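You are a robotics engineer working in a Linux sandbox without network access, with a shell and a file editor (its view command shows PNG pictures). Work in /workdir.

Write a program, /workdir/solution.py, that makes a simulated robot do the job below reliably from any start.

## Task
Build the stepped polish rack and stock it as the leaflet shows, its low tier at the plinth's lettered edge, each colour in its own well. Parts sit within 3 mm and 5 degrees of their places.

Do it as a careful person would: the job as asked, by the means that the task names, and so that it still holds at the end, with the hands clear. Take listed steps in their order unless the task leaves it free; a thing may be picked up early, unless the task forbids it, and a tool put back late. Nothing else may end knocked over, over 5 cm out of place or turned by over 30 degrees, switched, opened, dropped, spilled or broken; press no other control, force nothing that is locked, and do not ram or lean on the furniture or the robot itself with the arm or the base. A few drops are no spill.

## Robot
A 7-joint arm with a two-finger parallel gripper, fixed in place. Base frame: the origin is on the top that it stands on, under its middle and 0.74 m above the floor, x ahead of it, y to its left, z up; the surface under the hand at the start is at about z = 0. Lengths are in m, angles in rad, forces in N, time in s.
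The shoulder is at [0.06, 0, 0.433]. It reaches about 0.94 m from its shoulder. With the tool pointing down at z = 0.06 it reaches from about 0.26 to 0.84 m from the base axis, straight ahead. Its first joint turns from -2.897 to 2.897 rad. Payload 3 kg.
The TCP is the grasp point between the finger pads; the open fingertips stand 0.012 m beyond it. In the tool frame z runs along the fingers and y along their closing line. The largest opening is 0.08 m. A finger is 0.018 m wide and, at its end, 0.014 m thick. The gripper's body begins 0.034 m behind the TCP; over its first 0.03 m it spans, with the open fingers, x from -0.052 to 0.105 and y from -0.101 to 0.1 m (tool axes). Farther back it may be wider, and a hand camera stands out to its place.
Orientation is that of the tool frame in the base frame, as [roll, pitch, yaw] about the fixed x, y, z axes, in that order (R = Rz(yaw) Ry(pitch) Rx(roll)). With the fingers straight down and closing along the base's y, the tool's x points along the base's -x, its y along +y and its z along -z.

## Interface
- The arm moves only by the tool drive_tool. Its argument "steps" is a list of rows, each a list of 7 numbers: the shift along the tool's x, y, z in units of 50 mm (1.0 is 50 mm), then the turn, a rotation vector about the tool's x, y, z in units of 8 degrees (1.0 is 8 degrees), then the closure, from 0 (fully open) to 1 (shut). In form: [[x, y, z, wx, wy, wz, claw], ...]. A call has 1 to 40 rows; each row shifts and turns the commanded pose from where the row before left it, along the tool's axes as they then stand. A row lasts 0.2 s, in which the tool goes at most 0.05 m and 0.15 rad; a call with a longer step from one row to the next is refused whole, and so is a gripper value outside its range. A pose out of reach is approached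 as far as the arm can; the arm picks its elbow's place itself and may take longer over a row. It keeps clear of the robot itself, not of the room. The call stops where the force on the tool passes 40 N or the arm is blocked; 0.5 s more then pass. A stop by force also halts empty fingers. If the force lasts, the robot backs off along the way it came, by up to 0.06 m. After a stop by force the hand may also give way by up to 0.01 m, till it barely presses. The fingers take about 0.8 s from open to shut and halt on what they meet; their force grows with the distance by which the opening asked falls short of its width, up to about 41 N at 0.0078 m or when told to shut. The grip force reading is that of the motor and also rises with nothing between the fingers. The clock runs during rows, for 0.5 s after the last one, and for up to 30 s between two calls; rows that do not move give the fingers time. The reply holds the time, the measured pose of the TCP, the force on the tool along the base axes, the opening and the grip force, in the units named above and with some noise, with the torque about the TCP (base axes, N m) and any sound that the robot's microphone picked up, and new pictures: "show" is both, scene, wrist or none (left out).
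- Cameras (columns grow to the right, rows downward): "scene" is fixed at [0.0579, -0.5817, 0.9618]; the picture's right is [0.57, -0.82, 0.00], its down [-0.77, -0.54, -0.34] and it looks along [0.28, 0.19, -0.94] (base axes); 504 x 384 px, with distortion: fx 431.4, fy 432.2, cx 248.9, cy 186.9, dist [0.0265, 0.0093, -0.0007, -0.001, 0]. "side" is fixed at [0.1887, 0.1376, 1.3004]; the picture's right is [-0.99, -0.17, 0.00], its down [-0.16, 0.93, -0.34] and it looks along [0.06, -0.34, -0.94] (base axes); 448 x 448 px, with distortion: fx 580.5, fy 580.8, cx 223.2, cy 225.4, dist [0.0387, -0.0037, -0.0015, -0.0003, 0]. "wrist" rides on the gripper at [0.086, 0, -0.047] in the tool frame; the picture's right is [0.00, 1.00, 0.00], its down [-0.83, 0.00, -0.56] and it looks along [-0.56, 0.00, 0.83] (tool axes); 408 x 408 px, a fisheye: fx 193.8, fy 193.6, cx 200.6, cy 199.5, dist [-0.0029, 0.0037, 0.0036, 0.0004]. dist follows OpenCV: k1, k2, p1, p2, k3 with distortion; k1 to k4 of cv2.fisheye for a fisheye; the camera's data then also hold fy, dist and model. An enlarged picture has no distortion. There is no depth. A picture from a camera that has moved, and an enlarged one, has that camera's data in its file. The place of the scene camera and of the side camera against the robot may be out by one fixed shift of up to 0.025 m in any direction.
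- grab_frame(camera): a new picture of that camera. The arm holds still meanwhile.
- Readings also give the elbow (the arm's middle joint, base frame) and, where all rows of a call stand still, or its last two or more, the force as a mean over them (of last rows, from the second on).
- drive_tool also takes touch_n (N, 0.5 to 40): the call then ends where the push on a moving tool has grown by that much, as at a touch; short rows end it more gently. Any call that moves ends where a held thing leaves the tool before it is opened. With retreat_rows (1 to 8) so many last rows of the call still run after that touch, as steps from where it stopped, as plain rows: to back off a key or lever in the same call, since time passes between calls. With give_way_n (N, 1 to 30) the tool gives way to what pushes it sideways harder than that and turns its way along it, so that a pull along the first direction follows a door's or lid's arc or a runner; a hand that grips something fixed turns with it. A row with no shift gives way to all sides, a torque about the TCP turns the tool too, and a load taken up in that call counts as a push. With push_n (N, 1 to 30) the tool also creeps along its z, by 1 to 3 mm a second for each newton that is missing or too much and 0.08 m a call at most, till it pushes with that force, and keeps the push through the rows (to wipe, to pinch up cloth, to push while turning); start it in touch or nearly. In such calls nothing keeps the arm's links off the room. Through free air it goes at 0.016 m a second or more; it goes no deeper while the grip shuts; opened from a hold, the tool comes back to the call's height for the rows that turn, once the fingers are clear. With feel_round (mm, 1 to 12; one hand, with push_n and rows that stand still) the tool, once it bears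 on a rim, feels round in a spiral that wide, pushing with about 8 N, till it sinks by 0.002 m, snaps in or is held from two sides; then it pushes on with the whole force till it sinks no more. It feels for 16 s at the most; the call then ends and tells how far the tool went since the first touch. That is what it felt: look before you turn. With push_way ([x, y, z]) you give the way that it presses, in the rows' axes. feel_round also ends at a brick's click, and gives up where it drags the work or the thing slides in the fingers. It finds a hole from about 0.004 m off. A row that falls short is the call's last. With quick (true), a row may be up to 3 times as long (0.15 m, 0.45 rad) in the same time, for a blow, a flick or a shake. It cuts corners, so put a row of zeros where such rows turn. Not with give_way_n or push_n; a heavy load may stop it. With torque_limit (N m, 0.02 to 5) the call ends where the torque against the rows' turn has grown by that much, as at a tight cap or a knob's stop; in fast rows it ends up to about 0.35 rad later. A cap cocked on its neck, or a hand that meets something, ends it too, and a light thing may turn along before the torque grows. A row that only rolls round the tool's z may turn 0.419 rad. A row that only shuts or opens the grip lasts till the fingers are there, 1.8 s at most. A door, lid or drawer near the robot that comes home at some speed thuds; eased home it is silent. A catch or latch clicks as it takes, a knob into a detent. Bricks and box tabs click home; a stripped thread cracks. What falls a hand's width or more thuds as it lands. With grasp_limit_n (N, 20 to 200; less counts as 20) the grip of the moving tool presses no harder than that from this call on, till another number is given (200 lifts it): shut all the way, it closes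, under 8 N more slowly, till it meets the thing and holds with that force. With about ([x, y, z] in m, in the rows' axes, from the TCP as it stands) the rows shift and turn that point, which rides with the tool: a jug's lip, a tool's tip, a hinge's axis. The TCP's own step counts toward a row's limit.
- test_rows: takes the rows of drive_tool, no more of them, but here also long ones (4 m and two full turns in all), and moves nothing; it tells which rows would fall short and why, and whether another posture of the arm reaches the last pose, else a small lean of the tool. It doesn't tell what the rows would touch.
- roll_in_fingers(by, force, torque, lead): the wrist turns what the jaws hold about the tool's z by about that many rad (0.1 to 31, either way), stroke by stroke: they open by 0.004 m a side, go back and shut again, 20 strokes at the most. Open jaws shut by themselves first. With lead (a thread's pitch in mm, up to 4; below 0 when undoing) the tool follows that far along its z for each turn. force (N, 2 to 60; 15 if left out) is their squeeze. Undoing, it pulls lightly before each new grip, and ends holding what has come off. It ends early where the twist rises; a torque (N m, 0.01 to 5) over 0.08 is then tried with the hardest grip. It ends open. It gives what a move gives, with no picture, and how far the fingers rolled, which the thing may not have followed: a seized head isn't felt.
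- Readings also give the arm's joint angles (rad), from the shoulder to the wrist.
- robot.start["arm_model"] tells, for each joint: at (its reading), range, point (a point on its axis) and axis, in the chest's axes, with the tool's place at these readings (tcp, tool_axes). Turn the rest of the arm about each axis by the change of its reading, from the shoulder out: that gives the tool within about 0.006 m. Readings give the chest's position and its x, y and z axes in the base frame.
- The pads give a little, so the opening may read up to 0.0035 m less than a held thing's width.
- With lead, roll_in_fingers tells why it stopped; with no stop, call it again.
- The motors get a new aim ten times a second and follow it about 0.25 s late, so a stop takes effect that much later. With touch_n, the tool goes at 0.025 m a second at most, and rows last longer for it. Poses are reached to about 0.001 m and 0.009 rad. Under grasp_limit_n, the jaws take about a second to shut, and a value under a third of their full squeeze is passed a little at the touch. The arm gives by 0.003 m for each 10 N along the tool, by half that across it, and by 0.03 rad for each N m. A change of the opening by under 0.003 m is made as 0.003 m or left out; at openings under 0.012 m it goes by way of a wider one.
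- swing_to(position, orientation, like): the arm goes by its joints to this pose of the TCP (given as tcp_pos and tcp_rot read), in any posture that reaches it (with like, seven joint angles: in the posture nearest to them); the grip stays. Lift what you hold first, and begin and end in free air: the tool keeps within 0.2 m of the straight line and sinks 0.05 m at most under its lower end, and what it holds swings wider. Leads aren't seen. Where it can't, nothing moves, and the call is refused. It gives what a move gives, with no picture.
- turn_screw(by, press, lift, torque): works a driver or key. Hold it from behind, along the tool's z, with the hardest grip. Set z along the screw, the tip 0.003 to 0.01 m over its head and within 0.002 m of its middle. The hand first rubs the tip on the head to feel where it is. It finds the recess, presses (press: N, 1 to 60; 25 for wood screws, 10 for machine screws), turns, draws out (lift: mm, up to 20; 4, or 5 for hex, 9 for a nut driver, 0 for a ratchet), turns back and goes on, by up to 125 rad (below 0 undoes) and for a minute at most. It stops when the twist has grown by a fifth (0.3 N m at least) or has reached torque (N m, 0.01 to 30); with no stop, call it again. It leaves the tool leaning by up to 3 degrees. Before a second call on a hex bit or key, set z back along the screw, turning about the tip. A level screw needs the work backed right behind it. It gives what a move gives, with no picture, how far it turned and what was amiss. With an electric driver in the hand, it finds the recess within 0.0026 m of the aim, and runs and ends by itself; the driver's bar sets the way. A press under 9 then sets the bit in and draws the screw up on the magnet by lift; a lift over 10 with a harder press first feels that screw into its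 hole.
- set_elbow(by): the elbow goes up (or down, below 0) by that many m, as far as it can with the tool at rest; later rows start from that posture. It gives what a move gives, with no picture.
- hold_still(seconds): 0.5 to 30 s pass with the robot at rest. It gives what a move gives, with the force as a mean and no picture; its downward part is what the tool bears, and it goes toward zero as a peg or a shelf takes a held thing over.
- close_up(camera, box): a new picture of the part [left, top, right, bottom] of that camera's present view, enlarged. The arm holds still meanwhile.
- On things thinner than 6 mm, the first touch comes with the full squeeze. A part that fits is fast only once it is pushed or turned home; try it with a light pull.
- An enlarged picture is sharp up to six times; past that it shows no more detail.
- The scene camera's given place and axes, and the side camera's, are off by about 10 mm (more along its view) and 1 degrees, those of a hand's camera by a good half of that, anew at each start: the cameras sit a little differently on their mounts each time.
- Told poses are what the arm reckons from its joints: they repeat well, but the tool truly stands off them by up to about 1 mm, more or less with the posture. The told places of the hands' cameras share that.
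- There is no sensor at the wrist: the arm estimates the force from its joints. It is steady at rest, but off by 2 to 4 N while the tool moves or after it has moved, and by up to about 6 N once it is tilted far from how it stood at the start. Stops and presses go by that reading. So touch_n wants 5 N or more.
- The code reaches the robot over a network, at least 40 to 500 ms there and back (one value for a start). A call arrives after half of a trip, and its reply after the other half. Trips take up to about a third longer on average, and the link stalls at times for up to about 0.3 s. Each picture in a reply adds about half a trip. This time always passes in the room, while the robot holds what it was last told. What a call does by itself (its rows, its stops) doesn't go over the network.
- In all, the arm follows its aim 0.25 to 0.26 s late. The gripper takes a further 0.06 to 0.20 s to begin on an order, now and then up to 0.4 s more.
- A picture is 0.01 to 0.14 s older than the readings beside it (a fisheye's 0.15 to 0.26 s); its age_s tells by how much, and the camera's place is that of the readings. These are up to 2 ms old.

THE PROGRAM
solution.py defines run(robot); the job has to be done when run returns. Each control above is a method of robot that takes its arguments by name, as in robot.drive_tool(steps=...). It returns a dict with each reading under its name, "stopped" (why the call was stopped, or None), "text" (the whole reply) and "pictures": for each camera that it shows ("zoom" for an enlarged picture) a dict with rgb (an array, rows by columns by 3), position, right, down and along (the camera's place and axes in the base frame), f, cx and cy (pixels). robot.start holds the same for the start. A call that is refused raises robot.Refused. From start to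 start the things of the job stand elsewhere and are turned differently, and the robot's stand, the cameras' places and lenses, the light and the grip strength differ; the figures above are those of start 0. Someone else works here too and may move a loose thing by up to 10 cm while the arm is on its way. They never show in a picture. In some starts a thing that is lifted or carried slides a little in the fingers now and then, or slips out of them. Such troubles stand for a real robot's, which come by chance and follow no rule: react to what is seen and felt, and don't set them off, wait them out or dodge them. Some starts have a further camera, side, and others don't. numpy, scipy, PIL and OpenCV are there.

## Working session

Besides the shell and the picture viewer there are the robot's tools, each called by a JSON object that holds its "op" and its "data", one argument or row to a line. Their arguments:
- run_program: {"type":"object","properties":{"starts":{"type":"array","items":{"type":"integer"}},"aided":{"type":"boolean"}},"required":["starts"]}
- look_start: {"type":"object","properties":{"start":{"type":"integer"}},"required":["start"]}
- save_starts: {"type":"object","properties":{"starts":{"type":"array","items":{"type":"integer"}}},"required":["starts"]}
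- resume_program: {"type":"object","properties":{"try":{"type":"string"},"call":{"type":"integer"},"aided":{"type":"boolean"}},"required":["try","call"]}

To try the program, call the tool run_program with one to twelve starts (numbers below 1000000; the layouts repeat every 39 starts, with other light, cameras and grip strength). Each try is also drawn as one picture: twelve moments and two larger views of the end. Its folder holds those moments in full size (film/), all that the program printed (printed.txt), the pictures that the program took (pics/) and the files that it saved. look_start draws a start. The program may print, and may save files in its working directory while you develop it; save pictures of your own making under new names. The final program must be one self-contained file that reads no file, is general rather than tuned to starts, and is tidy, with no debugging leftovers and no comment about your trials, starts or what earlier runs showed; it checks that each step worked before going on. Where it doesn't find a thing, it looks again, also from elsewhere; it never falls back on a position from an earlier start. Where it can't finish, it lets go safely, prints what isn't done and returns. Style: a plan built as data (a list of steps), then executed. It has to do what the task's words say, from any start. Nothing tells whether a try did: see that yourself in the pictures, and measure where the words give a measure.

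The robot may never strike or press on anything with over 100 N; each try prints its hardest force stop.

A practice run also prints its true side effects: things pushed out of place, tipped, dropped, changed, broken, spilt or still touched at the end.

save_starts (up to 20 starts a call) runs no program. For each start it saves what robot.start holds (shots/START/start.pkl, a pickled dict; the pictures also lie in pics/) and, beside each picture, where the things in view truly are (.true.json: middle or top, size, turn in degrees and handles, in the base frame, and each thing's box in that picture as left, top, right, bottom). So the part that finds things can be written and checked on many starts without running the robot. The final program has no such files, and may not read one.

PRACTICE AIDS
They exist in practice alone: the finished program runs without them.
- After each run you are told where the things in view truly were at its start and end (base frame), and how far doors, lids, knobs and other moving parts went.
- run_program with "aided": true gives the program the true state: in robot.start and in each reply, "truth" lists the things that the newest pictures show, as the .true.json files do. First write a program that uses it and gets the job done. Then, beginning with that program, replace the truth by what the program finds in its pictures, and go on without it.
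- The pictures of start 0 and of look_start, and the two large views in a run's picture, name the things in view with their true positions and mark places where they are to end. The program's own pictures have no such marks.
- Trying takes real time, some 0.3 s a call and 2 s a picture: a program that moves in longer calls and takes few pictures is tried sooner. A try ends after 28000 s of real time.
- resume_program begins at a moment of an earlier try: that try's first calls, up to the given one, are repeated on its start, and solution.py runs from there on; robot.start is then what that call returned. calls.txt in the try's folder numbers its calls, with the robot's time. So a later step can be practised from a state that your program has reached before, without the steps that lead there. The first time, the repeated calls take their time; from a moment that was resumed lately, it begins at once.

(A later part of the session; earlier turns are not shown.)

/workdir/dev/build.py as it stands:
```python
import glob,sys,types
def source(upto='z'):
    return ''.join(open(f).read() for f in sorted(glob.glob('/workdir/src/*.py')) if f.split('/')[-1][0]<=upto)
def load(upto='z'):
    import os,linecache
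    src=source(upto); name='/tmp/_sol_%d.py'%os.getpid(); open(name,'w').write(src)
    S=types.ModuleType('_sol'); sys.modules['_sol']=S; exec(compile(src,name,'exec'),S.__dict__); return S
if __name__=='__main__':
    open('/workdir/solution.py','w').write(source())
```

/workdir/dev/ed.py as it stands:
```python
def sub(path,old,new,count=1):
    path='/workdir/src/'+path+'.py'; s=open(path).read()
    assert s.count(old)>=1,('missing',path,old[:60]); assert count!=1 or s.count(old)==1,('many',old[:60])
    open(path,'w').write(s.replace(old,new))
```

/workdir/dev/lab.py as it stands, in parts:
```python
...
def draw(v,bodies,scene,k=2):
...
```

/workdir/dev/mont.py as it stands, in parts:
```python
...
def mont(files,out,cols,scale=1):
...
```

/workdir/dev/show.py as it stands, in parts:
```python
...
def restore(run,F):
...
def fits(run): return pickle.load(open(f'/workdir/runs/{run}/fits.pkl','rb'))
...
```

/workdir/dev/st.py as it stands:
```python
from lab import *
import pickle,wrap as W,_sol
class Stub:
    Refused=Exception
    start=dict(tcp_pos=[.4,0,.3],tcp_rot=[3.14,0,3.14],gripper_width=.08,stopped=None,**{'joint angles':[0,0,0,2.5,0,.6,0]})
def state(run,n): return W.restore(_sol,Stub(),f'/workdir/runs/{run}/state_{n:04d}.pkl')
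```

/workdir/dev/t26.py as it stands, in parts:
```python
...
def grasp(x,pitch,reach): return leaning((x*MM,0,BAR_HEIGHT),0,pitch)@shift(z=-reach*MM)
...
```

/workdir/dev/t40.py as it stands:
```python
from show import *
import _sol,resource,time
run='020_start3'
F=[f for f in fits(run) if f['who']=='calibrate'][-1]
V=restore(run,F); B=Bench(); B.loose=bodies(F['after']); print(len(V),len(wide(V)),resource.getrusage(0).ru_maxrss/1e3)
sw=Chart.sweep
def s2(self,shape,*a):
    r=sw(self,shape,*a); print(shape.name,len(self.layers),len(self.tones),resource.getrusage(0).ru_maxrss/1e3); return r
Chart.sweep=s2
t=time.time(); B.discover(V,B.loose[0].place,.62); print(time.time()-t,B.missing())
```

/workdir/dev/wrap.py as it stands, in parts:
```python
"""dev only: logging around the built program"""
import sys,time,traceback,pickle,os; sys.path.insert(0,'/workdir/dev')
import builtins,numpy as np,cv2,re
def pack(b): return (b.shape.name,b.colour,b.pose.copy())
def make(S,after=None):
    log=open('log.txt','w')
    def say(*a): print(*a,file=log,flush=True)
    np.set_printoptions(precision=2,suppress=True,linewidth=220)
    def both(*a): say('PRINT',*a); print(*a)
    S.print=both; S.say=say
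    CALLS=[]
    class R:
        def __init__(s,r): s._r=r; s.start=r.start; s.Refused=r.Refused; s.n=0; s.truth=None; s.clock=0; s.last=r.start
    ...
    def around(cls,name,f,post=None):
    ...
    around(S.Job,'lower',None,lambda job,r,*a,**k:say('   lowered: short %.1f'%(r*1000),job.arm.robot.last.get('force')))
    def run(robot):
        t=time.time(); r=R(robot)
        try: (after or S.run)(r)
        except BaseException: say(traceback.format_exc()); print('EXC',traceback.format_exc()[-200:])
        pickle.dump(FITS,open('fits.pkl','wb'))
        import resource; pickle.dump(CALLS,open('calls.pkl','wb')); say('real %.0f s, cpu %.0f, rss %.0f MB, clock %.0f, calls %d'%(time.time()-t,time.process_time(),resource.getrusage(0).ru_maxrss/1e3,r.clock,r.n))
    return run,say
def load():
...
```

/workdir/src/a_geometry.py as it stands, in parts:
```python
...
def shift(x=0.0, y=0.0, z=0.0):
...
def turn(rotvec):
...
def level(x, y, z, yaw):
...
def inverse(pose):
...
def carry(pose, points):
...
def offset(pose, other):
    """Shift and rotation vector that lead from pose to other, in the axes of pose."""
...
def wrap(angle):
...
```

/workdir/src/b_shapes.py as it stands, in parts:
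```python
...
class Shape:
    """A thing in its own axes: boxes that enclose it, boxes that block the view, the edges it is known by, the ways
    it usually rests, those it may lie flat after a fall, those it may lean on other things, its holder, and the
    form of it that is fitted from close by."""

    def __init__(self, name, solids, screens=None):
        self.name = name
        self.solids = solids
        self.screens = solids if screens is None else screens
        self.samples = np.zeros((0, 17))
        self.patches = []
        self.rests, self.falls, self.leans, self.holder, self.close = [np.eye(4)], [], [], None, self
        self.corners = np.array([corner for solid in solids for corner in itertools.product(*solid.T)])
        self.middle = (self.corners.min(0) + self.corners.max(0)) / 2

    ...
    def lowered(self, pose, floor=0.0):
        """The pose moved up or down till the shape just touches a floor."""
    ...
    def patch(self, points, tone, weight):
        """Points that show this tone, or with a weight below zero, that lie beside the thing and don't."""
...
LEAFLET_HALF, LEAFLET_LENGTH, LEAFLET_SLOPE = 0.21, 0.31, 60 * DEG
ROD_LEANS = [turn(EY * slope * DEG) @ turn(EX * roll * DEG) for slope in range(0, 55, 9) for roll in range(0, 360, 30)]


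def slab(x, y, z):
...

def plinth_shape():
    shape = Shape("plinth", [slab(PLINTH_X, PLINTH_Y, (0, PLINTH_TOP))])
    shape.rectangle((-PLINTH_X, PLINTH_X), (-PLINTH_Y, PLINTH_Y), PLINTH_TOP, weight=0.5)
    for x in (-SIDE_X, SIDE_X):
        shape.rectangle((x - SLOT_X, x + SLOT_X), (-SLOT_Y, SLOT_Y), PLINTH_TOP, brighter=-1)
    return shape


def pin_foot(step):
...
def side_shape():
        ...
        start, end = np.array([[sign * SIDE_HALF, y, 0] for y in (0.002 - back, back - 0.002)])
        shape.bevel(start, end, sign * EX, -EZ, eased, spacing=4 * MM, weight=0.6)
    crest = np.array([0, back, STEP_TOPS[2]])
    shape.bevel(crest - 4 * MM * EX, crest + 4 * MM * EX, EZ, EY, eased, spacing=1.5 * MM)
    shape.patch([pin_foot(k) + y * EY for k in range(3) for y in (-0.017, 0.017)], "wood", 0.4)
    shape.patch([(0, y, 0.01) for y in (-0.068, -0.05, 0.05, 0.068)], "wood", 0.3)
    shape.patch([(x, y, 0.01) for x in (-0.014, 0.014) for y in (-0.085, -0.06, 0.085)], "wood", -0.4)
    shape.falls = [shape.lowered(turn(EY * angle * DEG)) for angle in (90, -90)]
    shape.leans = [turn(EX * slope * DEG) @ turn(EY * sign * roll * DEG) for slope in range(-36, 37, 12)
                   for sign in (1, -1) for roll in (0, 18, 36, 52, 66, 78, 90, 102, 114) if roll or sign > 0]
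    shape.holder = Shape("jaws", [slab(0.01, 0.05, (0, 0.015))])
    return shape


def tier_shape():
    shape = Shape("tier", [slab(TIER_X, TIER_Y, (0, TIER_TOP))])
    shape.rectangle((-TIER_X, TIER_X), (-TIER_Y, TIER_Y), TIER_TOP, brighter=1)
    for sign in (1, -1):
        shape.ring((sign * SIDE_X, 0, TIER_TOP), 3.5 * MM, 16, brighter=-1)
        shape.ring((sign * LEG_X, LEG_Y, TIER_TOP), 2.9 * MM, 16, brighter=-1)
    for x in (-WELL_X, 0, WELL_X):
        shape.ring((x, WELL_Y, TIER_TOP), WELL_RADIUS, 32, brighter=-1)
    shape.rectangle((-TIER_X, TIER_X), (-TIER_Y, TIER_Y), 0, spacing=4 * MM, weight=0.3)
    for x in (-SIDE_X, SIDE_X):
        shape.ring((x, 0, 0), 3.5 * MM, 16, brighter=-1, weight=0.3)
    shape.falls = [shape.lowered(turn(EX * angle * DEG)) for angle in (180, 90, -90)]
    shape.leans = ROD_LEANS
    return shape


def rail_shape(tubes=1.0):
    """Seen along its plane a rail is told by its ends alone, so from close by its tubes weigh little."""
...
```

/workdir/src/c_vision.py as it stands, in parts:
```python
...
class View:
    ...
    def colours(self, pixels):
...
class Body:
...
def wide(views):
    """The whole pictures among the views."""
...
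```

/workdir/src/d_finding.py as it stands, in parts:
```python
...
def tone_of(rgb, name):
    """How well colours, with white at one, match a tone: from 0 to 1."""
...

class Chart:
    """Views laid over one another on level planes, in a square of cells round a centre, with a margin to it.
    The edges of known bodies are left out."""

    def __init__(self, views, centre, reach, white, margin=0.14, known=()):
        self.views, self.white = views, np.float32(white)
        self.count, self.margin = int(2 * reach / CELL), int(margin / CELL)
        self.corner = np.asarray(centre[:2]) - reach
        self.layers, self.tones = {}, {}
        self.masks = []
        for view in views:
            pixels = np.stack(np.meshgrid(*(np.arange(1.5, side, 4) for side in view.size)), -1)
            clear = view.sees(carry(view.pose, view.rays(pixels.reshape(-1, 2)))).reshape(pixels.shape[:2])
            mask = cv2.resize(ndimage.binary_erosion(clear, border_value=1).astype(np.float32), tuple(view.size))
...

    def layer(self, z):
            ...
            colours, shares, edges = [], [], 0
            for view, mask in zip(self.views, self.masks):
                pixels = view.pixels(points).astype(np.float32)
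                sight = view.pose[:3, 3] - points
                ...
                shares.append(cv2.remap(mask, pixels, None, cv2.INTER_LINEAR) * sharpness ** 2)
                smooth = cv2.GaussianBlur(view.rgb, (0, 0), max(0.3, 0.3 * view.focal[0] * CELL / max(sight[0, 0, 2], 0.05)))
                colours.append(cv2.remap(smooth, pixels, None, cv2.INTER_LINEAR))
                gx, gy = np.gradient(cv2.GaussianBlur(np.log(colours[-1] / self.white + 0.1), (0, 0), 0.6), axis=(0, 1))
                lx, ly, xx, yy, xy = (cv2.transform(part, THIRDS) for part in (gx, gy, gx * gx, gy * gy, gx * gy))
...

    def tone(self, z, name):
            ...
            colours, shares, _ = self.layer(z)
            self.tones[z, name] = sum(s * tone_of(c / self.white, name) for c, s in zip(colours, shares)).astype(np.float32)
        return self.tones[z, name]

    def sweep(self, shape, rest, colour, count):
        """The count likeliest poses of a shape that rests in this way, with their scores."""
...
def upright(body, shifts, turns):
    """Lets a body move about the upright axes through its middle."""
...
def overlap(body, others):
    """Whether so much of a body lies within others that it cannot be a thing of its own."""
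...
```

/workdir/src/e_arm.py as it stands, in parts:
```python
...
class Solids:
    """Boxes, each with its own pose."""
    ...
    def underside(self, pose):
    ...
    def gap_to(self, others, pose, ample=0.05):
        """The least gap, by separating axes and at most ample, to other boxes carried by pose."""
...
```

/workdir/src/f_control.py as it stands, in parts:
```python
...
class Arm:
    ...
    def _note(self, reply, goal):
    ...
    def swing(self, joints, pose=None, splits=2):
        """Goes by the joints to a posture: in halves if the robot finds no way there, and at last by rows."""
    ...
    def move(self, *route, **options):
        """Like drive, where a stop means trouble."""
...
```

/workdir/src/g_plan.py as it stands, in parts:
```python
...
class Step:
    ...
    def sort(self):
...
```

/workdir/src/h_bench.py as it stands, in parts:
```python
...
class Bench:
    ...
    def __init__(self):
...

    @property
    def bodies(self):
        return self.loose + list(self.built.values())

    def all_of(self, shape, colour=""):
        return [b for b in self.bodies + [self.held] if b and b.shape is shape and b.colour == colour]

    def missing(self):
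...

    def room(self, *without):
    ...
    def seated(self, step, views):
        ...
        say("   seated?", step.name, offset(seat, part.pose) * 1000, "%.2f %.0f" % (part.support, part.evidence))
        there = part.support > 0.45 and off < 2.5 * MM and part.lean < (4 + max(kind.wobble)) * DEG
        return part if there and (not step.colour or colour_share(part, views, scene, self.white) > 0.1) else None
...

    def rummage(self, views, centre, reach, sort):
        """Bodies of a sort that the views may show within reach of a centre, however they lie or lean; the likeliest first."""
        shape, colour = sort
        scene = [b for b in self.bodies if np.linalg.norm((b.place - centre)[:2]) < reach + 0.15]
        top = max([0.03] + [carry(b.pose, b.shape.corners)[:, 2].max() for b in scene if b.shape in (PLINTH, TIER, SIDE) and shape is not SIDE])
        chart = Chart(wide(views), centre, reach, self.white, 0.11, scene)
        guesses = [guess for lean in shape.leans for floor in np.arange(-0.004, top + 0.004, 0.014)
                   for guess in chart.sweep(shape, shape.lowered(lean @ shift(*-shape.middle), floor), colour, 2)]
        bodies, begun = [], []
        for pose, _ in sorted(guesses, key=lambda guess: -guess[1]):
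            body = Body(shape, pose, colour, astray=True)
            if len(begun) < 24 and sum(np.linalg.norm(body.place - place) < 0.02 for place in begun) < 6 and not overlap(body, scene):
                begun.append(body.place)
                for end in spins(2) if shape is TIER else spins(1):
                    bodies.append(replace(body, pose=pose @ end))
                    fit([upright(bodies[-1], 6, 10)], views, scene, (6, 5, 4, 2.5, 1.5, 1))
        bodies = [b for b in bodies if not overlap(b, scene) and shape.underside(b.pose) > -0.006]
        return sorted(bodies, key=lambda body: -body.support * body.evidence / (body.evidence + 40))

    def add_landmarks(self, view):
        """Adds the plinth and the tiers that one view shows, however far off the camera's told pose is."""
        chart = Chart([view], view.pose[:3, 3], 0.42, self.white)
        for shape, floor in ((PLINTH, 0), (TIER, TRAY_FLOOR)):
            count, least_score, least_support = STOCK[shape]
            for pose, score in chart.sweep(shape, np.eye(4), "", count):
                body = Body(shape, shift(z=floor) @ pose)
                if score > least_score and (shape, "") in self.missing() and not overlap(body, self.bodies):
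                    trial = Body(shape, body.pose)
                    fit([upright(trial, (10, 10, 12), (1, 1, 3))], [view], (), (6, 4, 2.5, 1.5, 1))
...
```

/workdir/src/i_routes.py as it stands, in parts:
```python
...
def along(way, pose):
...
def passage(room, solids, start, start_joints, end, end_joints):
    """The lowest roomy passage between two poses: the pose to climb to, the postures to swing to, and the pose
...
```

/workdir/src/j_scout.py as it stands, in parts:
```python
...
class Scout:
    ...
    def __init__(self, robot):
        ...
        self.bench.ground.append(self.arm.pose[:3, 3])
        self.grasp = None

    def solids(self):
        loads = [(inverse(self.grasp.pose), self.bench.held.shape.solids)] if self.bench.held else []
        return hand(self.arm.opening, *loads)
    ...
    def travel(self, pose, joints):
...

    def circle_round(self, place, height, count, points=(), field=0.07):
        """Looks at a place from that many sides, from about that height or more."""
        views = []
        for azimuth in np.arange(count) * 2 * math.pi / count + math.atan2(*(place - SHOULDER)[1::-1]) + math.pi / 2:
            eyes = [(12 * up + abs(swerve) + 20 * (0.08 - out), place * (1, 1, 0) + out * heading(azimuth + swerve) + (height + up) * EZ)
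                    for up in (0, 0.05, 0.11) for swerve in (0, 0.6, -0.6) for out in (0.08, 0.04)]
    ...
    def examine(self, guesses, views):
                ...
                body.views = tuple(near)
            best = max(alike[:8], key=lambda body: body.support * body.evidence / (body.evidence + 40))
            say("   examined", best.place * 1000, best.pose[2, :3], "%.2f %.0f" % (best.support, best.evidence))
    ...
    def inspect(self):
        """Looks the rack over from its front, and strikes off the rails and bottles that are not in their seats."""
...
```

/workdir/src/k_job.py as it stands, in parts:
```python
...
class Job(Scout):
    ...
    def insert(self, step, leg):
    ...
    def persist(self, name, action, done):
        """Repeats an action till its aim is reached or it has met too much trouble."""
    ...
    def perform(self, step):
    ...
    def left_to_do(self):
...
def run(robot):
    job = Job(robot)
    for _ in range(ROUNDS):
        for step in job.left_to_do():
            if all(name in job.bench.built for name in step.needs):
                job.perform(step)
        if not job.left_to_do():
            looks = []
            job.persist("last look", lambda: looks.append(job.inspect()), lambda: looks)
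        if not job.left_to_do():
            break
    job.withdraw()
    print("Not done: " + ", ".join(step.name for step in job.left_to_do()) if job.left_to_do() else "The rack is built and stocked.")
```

View /workdir/view/a.png

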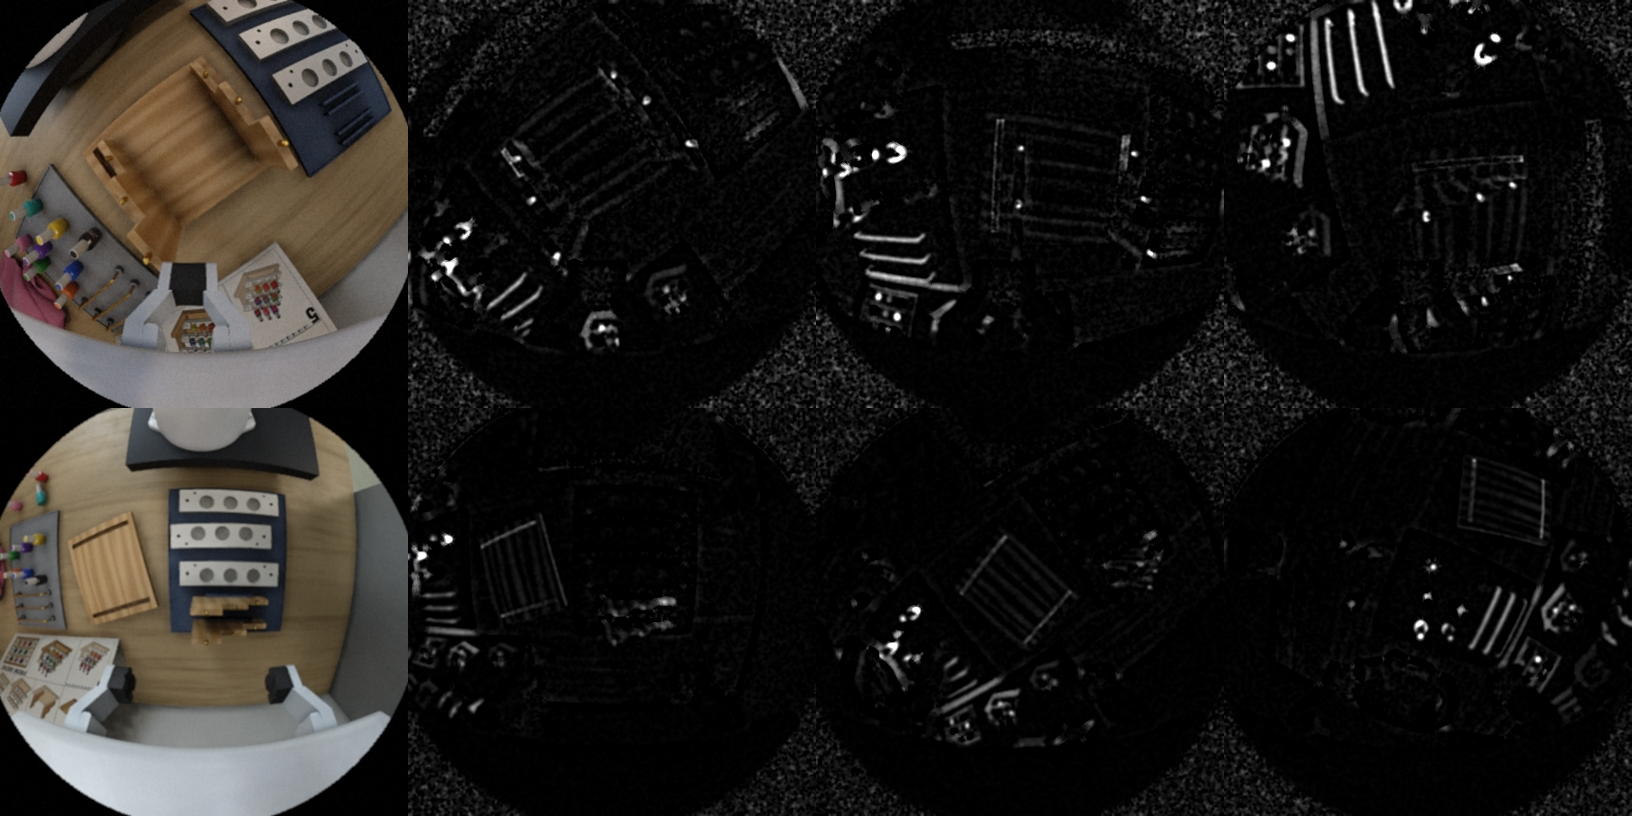

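```bash
cd /workdir/dev; cat > /tmp/e3.py <<'EOF'
import sys; sys.path.insert(0,'/workdir/dev')
from ed import sub
sub('b_shapes','''    """A thing in its own axes: boxes that enclose it, boxes that block the view, the edges it is known by, the ways
    it usually rests, those it may lie flat after a fall, those it may lean on other things, its holder, and the
    form of it that is fitted from close by."""
''','''    """A thing in its own axes: boxes that enclose it, boxes that block the view, the edges it is known by, the ways
    it usually rests, those it may lie flat after a fall, those it may lean on other things, its holder, and the
    form of it that is fitted from close by. After a fall it is sought by its clue, about which it has these settings."""
''')
sub('b_shapes','''        self.corners = np.array([corner''','''        self.clue, self.settings = self, [np.eye(4)]
        self.corners = np.array([corner''')
sub('b_shapes','''ROD_LEANS = [turn(EY * slope * DEG) @ turn(EX * roll * DEG) for slope in range(0, 55, 9) for roll in range(0, 360, 30)]
''','''ROLLS = [turn(EX * roll * DEG) for roll in range(0, 360, 15)]
''')
sub('b_shapes','''def plinth_shape():''','''def brass_clue(along, beyond):
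    """Bits of brass at these places along x, with none beside them or at the places beyond."""
    shape = Shape("clue", [slab(max(along), MM, (-MM, MM))])
    shape.patch([x * EX for x in along], "glint", 1.0)
    shape.patch([(x, y, 0) for x in along for y in (-0.011, 0.011)], "glint", -0.6)
    shape.patch([x * EX for x in beyond], "glint", -0.3)
    shape.leans = [turn(EY * slope * DEG) for slope in range(0, 78, 6)]
    return shape


def plinth_shape():''')
sub('b_shapes','''    shape.leans = [turn(EX * slope * DEG) @ turn(EY * sign * roll * DEG) for slope in range(-36, 37, 12)
                   for sign in (1, -1) for roll in (0, 18, 36, 52, 66, 78, 90, 102, 114) if roll or sign > 0]
''','''    rise = pin_foot(2) - pin_foot(1)
    pin_row = level(*pin_foot(1) + PIN_HEIGHT / 2 * EZ, math.pi / 2) @ turn(-EY * math.atan2(rise[2], rise[1]))
    shape.clue = brass_clue(np.array([-1, 0, 1]) * np.linalg.norm(rise), (-0.045, -0.018, 0.018, 0.045))
    shape.settings = [turn(EZ * end) @ roll @ inverse(pin_row) for end in (0, math.pi) for roll in ROLLS]
''')
sub('b_shapes','''    shape.leans = ROD_LEANS
    return shape


def rail_shape''','''    shape.leans = [turn(EY * slope * DEG) @ roll for slope in range(0, 55, 9) for roll in ROLLS[::2]]
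    shape.settings = [np.eye(4), turn(EZ * math.pi)]
    return shape


def rail_shape''')
sub('b_shapes','''    shape.leans = ROD_LEANS
''','''    shape.clue = brass_clue(np.linspace(2 * MM - LEG_X, LEG_X - 2 * MM, 16), (-LEG_X - 0.008, LEG_X + 0.008))
    shape.settings = [roll @ shift(z=-BAR_HEIGHT) for roll in ROLLS]
''')
sub('d_finding','''class Chart:
''','''def glint(view):
    """Where a whole picture shows something narrow that is yellower than its surroundings, as brass is even on wood."""
    red, green, blue = np.moveaxis(np.log(cv2.GaussianBlur(view.image, (0, 0), 1.0) + 14), -1, 0)
    yellow = cv2.morphologyEx(green - blue - 0.3 * (red - green), cv2.MORPH_TOPHAT, cv2.getStructuringElement(cv2.MORPH_ELLIPSE, (13, 13)))
    return cv2.dilate(np.clip(yellow / 0.2 - 0.3, 0, 1), np.ones((3, 3)))


class Chart:
''')
sub('d_finding','''        self.masks = []
''','''        self.masks, self.pictures = [], [np.dstack([view.rgb, np.uint8(255 * glint(view))]) for view in views]
''')
sub('d_finding','''            for view, mask in zip(self.views, self.masks):
''','''            for view, mask, picture in zip(self.views, self.masks, self.pictures):
''')
sub('d_finding','''cv2.GaussianBlur(view.rgb, (0, 0), max''','''cv2.GaussianBlur(picture, (0, 0), max''')
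sub('d_finding','''np.log(colours[-1] / self.white + 0.1)''','''np.log(colours[-1][..., :3] / self.white + 0.1)''')
sub('d_finding','''            self.tones[z, name] = sum(s * tone_of(c / self.white, name) for c, s in zip(colours, shares)).astype(np.float32)
''','''            matches = [c[..., 3] / np.float32(255) if name == "glint" else tone_of(c[..., :3] / self.white, name) for c in colours]
            self.tones[z, name] = sum(share * match for share, match in zip(shares, matches)).astype(np.float32)
''')
old=open('/workdir/src/h_bench.py').read(); a=old.index('    def rummage'); b=old.index('    def add_landmarks')
sub('h_bench',old[a:b],'''    def rummage(self, views, centre, reach, sort):
        """Bodies of a sort that the views may show within reach of a centre, however they lie or lean; the likeliest first."""
        (shape, colour), clue = sort, sort[0].clue
        scene = [b for b in self.bodies if np.linalg.norm((b.place - centre)[:2]) < reach + 0.15]
        solids = Solids([(b.pose, b.shape.solids) for b in scene])
        top = max([0.06] + [carry(b.pose, b.shape.corners)[:, 2].max() + 0.02 for b in scene if b.shape in (TIER, SIDE)])
        chart = Chart(wide(views), centre, reach, self.white, 0.11, scene)
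        guesses = [guess for lean in clue.leans for floor in np.arange(-0.004, top, 0.012 if clue is shape else 0.008)
                   for guess in chart.sweep(clue, clue.lowered(lean @ shift(*-clue.middle), floor), colour, 2)]

        def plausible(body, leeway):
            depth = min(shape.underside(body.pose), solids.gap_to(Solids([(np.eye(4), shape.screens)]), body.pose))
            return -leeway < depth < 0.016 + leeway

        bodies, begun = [], []
        for pose, score in sorted(guesses, key=lambda guess: -guess[1]):
            ends = carry(pose, clue.corners)
            if len(bodies) > 160 or any(np.linalg.norm(ends - other, axis=1).max() < 0.012 for other in begun):
                continue
            begun.append(ends)
            for body in (Body(shape, pose @ setting, colour, astray=True) for setting in shape.settings):
                if plausible(body, 0.012):
                    fit([upright(body, 5, 8)], views, scene, (6, 5, 4, 2.5, 1.5, 1))
                    bodies.append(body)
                    body.rank, body.score = len(begun), score
        return sorted((body for body in bodies if plausible(body, 0.005)), key=lambda body: -body.merit)

''')
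sub('c_vision','''    @property
    def lean(self):''','''    @property
    def merit(self):
        """The support, marked down if it rests on little evidence."""
        return self.support * self.evidence / (self.evidence + 40)

    @property
    def lean(self):''')
sub('j_scout','''key=lambda body: body.support * body.evidence / (body.evidence + 40))''','''key=lambda body: body.merit)''')
EOF
python3 /tmp/e3.py; cat > t45.py <<'EOF'
"""t45.py RUN STATE [nviews] : rummage offline with the views of the search that began at a state"""
from show import *
import st,_sol,time
def case(run,n,k=3):
    job=st.state(run,n); B=job.bench
    F=[f for f in fits(run) if f['views'][-1][0]>n and len([v for v in f['views'] if v[0]>n])>=k and f['who'] in('rummage','refitted','fit_rack','seated')][0]
    V=restore(run,F); sort=[s for s in B.missing()][0]
    return B,V,sort,B.last_seen[sort]*(1,1,.5)
if __name__=='__main__':
    ims=[]
    for a in sys.argv[1:]:
        run,n=a.split(':'); B,V,sort,place=case(run,int(n))
        t=time.time(); G=B.rummage(V,place,.13,sort); print(a,sort[0].name,sort[1],[v.n for v in V],place*1000,'%.0fs'%(time.time()-t),len(G))
        for g in G[:5]: print('   ',g.place*1000,g.pose[2,:3],'%.2f %.0f'%(g.support,g.evidence),g.rank,'%.2f'%g.score)
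        ims+=[draw(v,G[:1],B.bodies+G[:1]) for v in V[:3]]
    mont(ims,'/workdir/view/a.png',3,.67)
EOF
grep -A3 slipped ../runs/020_start24/log.txt ../runs/014_start0/log.txt ../runs/020_start9/log.txt| cut -c1-150;  rm -f ../view/a.png; OMP_NUM_THREADS=1 python3 t45.py 020_start45:59 020_start24:515 020_start9:215
```

```text
../runs/020_start24/log.txt:PRINT rail of the low tier: the part slipped out of the fingers
../runs/020_start24/log.txt-STEP rail of the low tier #515 t=690
../runs/020_start24/log.txt-   fit refitted #524: rail [ 0.1  0.2 -0.3  0.1 -0.  -6.5] 0.84 
../runs/020_start24/log.txt-   review rail  [ 0.12  0.24 -0.29] 0.84 456
--
../runs/014_start0/log.txt:PRINT rail of the middle tier: the part slipped out of the fingers
../runs/014_start0/log.txt-STEP rail of the middle tier #42 t=424
../runs/014_start0/log.txt-   #43 swing ended off by [ 0.1   0.   -0.1  -0.    0.01  0.   -0.01]
../runs/014_start0/log.txt-   #46 swing ended off by [-0.2   0.    0.2   0.    0.01 -0.   -0.01]
--
../runs/020_start9/log.txt:PRINT rail of the middle tier: the part slipped out of the fingers
../runs/020_start9/log.txt-STEP rail of the middle tier #215 t=340
../runs/020_start9/log.txt-   fit refitted #224: rail [  0.3  -0.2  -0.5   0.    0.  -23.1] 0.86 
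../runs/020_start9/log.txt-   review rail  [ 0.3  -0.19 -0.52] 0.86 424
020_start45:59 side  [62, 65, 68] [301.84 -58.51 150.57] 20s 105
    [311.7  -62.53  77.09] [ 0.01 -0.01  1.  ] 0.76 498 1 0.89
    [ 387.1  -181.64  131.97] [ 0.26 -0.55 -0.79] 0.47 362 4 0.74
    [298.05 -61.35  96.55] [-0.01  0.95 -0.31] 0.40 461 1 0.89
    [311.96 -58.54  77.1 ] [-0.23  0.01  0.97] 0.36 493 1 0.89
    [ 384.87 -182.99  130.8 ] [ 0.32 -0.56 -0.76] 0.36 387 4 0.74
020_start24:515 rail  [518, 521, 524] [ 385.11 -292.09   89.4 ] 21s 170
    [ 384.14 -289.2    25.97] [-0.01 -0.    1.  ] 0.82 525 1 0.98
    [ 384.16 -289.19   26.02] [0.01 0.   1.  ] 0.82 526 3 0.89
    [ 416.16 -280.47   26.38] [-0.01 -0.09  1.  ] 0.77 296 5 0.80
    [ 388.69 -289.05   26.72] [-0.01  0.28  0.96] 0.72 537 1 0.98
    [ 388.67 -289.06   26.74] [ 0.01 -0.28  0.96] 0.72 536 3 0.89
020_start9:215 rail  [218, 221, 224] [ 416.19 -466.3    38.28] 20s 103
    [ 415.03 -465.36   25.27] [-0.01  0.01  1.  ] 0.79 525 3 0.84
    [ 415.06 -465.32   25.25] [-0.01  0.02  1.  ] 0.79 525 2 0.90
    [ 415.08 -465.29   25.26] [ 0.   -0.02  1.  ] 0.78 525 1 0.98
    [ 415.52 -465.43   25.34] [ 0.   -0.05  1.  ] 0.78 534 4 0.84
    [ 418.69 -465.89   25.78] [ 0.   -0.24  0.97] 0.75 539 4 0.84
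```

View /workdir/view/a.png

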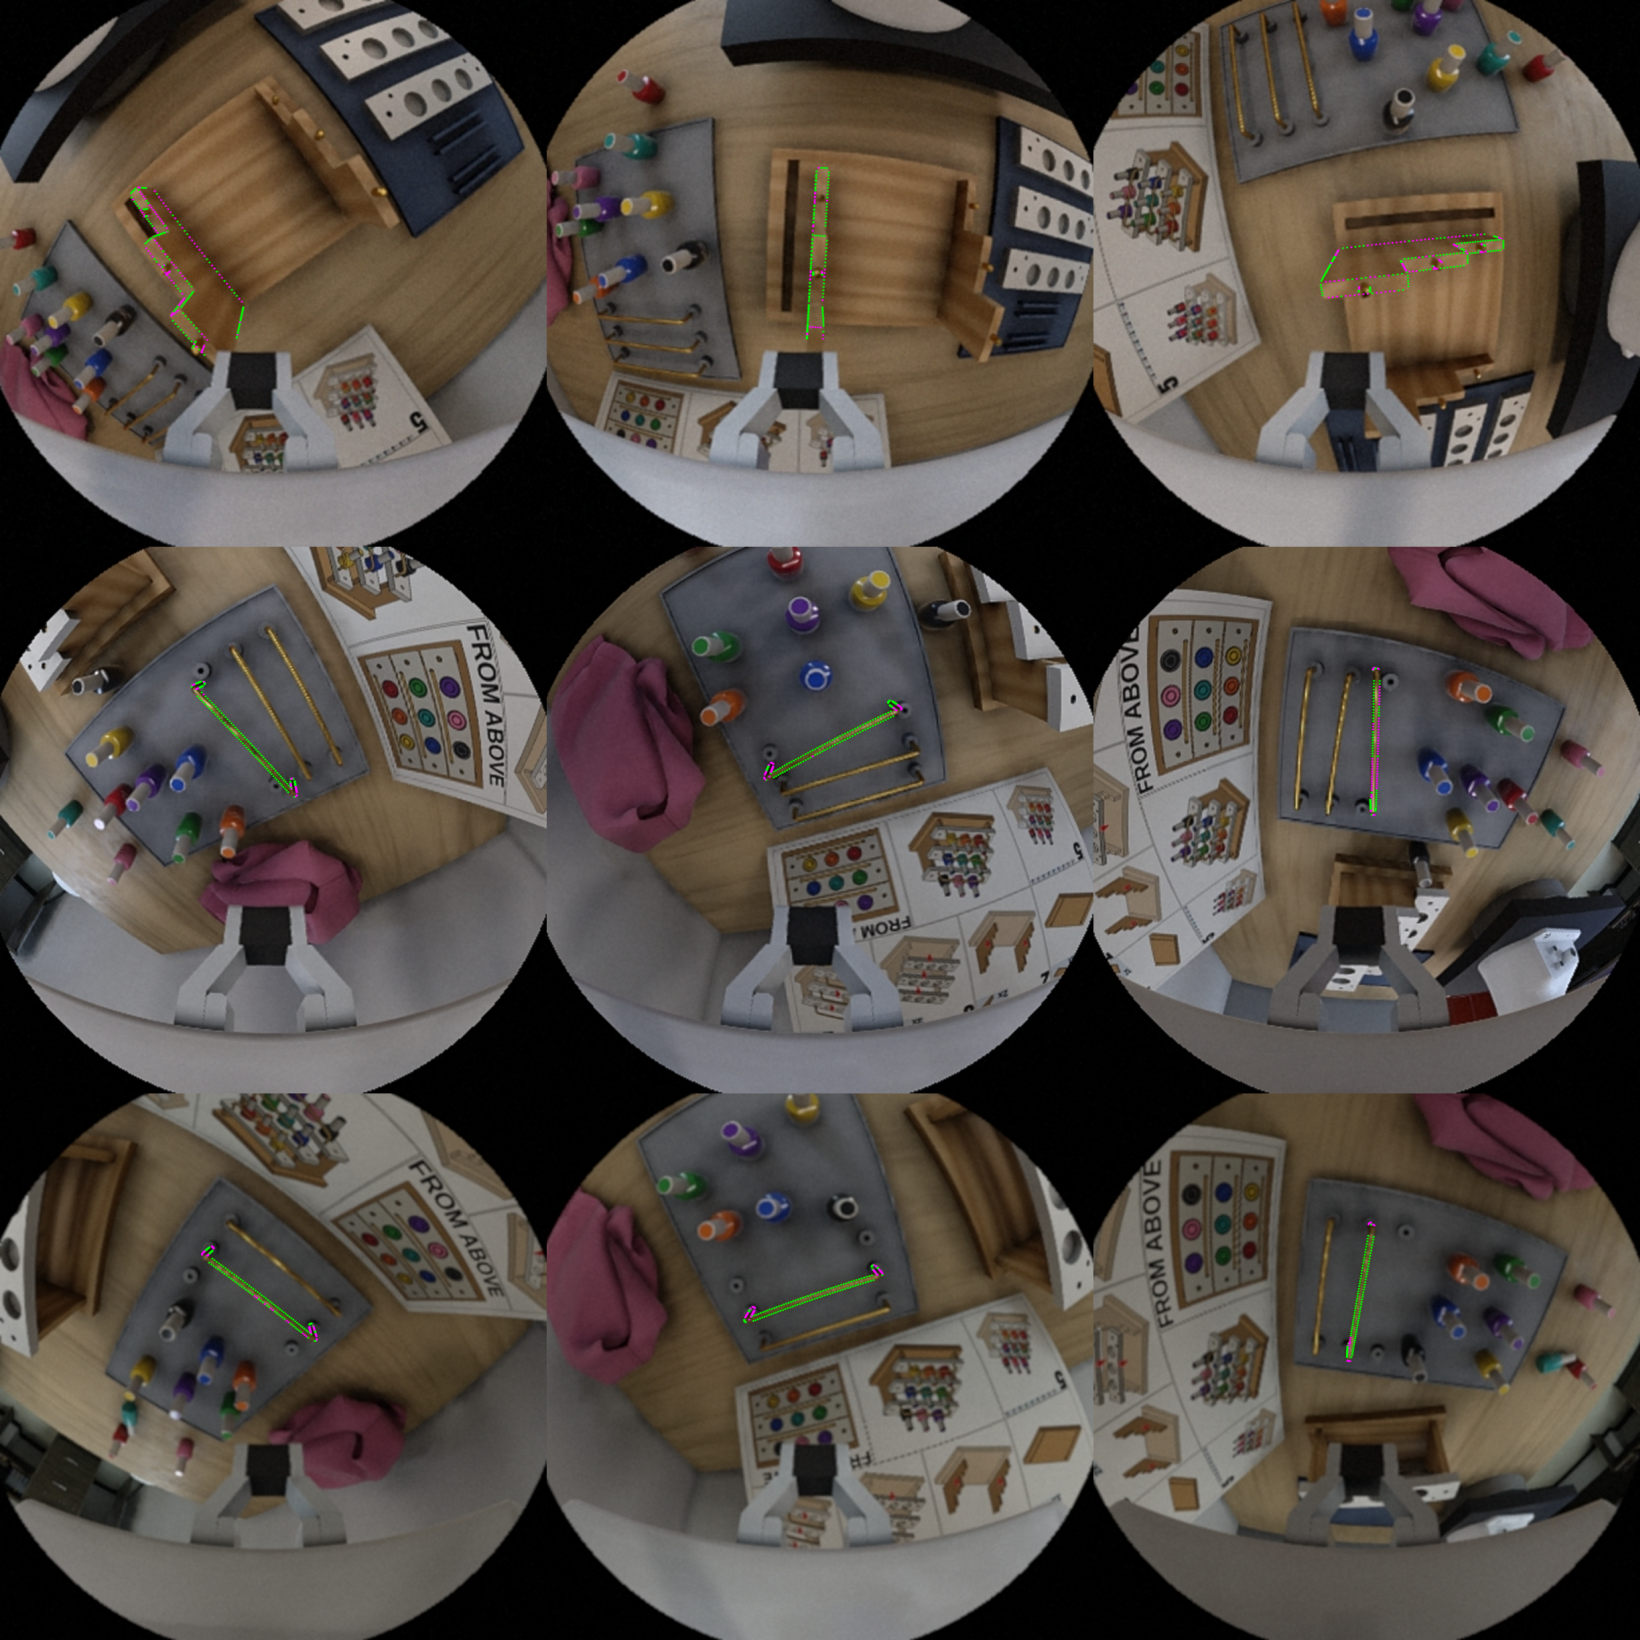

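```bash
cd /workdir/dev; cat > /tmp/e4.py <<'EOF'
import sys; sys.path.insert(0,'/workdir/dev')
from ed import sub
sub('h_bench','''            return -leeway < depth < 0.016 + leeway
''','''            return -leeway < depth < 0.016 + leeway and not overlap(body, scene)
''')
sub('h_bench','''                    body.rank, body.score = len(begun), score
''','''                    body.rank, body.score = len(begun), score  # DEV
''')
sub('h_bench','''there = part.support > 0.45 and off''','''there = part.support > (0.55 if kind is RAILS else 0.45) and off''')
sub('j_scout','''    def circle_round(self, place, height, count, points=(), field=0.07):
        """Looks at a place from that many sides, from about that height or more."""
        views = []
        for azimuth in np.arange(count) * 2 * math.pi / count + math.atan2(*(place - SHOULDER)[1::-1]) + math.pi / 2:
''','''    def circle_round(self, place, height, count, points=(), field=0.07):
        """Looks at a place from that many sides, other ones each time, from about that height or more."""
        views = []
        for azimuth in np.arange(count) * 2 * math.pi / count + math.atan2(*(place - SHOULDER)[1::-1]) + next(self.bearings):
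''')
sub('j_scout','''        self.grasp = None

    def solids''','''        self.grasp = None
        self.bearings = itertools.cycle(np.array([90, 90, 55, 125]) * DEG)

    def solids''')
sub('k_job','''    for _ in range(ROUNDS):
        for step in job.left_to_do():
            if all(name in job.bench.built for name in step.needs):
                job.perform(step)
        if not job.left_to_do():
            looks = []
            job.persist("last look", lambda: looks.append(job.inspect()), lambda: looks)
        if not job.left_to_do():
            break
''','''    for count in range(ROUNDS):
        open_steps = job.left_to_do()
        for step in open_steps:
            if all(name in job.bench.built for name in step.needs):
                job.perform(step)
        if count and job.left_to_do() == open_steps:
            break
        if not job.left_to_do():
            looks = []
            job.persist("last look", lambda: looks.append(job.inspect()), lambda: looks)
        if not job.left_to_do():
            break
''')
w=open('/workdir/dev/wrap.py').read()
w=w.replace("def make(S,after=None):","def make(S,after=None,drops=None):")
w=w.replace("""    def run(robot):
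        t=time.time()""","""    note=S.Arm._note; SHORT=[]
    def lnote(arm,reply,goal):
        try: return note(arm,reply,goal)
        finally:
            if goal is not None and not arm.stopped:
                g=S.gap(arm.pose,goal); SHORT.append(g)
                if g[0]>.001 or g[1]>.01: say('   #%d off goal by %.1f mm %.3f rad'%(arm.robot.n,g[0]*1000,g[1]),S.offset(goal,arm.pose)[:3]*1000,arm.joints)
    S.Arm._note=lnote
    def truth_of(job,step):
        name={'side':'stepped side','tier':'rack tier','rail':'guard rail','bottle':'gel polish'}[step.kind.shape.name]
        T=job.arm.robot.truth; T=T['things'] if isinstance(T,dict) else T
        known=[b for b in job.bench.bodies if b.shape is step.kind.shape]
        for t in T or []:
            if t['name']==name:
                d=min([np.linalg.norm(b.place-t['centre']) for b in known]+[1])
                if d>.004 or t['tilt']>3: say('   TRUTH',name,np.array(t['centre'])*1000,'yaw',t['yaw'],'tilt',t['tilt'],t['foot_top_z'],'nearest known %.0f mm'%(d*1000))
    search=S.Job.search
    def lsearch(job,step):
        try: search(job,step)
        finally: truth_of(job,step)
    S.Job.search=lsearch
    around(S.Job,'straighten',lambda job,r:say('   STRAIGHTEN'))
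    if drops:
        rng=np.random.default_rng(int(time.time()*1000)%2**31+os.getpid()); insert=S.Job.insert; seen=set()
        def dropping(job,step,leg):
            if step.name not in seen and rng.random()<drops.get(step.name,drops[step.kind.shape.name]):
                seen.add(step.name); arm=job.arm; u=rng.uniform(-.15,1.25); end=S.along(leg.way,leg.pose@job.grasp.pose)[-1]
                if u>1: job.travel(end,leg.joints)
                elif u>0:
                    here,stops,there=S.passage(job.bench.room(),job.solids(),arm.goal,arm.joints,end,leg.joints)
                    arm.move(here); arm.swing(arm.joints+u*(stops[0]-arm.joints))
                say('INJECT drop of',step.name,'u %.2f'%u,arm.pose[:3,3]*1000,'#%d'%arm.robot.n)
                v=rng.normal(0,.25,2) if 0<u<1 else np.zeros(2); o=1-(job.grasp.width+.008)/.08
                arm.robot.drive_tool(steps=[[v[0],v[1],0,0,0,0,o]]*2+[[-v[0],-v[1],0,0,0,0,o]]*2)
                arm._note(arm.robot.drive_tool(steps=[[0]*6+[1]]),None)
            seen.add(step.name)
            return insert(job,step,leg)
        S.Job.insert=dropping
    def run(robot):
        t=time.time()""")
w=w.replace("import resource; pickle","import resource; say('goal errors (50, 90, 99 %)',np.percentile(np.array(SHORT or [(0,0)])*1000,[50,90,99],axis=0).T.tolist()); pickle")
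open('/workdir/dev/wrap.py','w').write(w)
b=open('/workdir/dev/build.py').read()
b=b.replace("    open('/workdir/solution.py','w').write(source())","    import re\n    open('/workdir/solution.py','w').write(''.join(l for l in source().splitlines(True) if not re.match(r'\\s*say\\(',l) and '# DEV' not in l))")
open('/workdir/dev/build.py','w').write(b)
EOF
python3 /tmp/e4.py; cat > dropsol.py <<'EOF'
import sys; sys.path.insert(0,'/workdir/dev')
import wrap
def run(robot):
    S=wrap.load(); wrap.make(S,None,dict(side=.5,tier=.4,rail=.4,bottle=.2))[0](robot)
EOF
cp dropsol.py ../solution.py; OMP_NUM_THREADS=1 python3 t40.py | tail -1
```

```text
23.827208042144775 []
```

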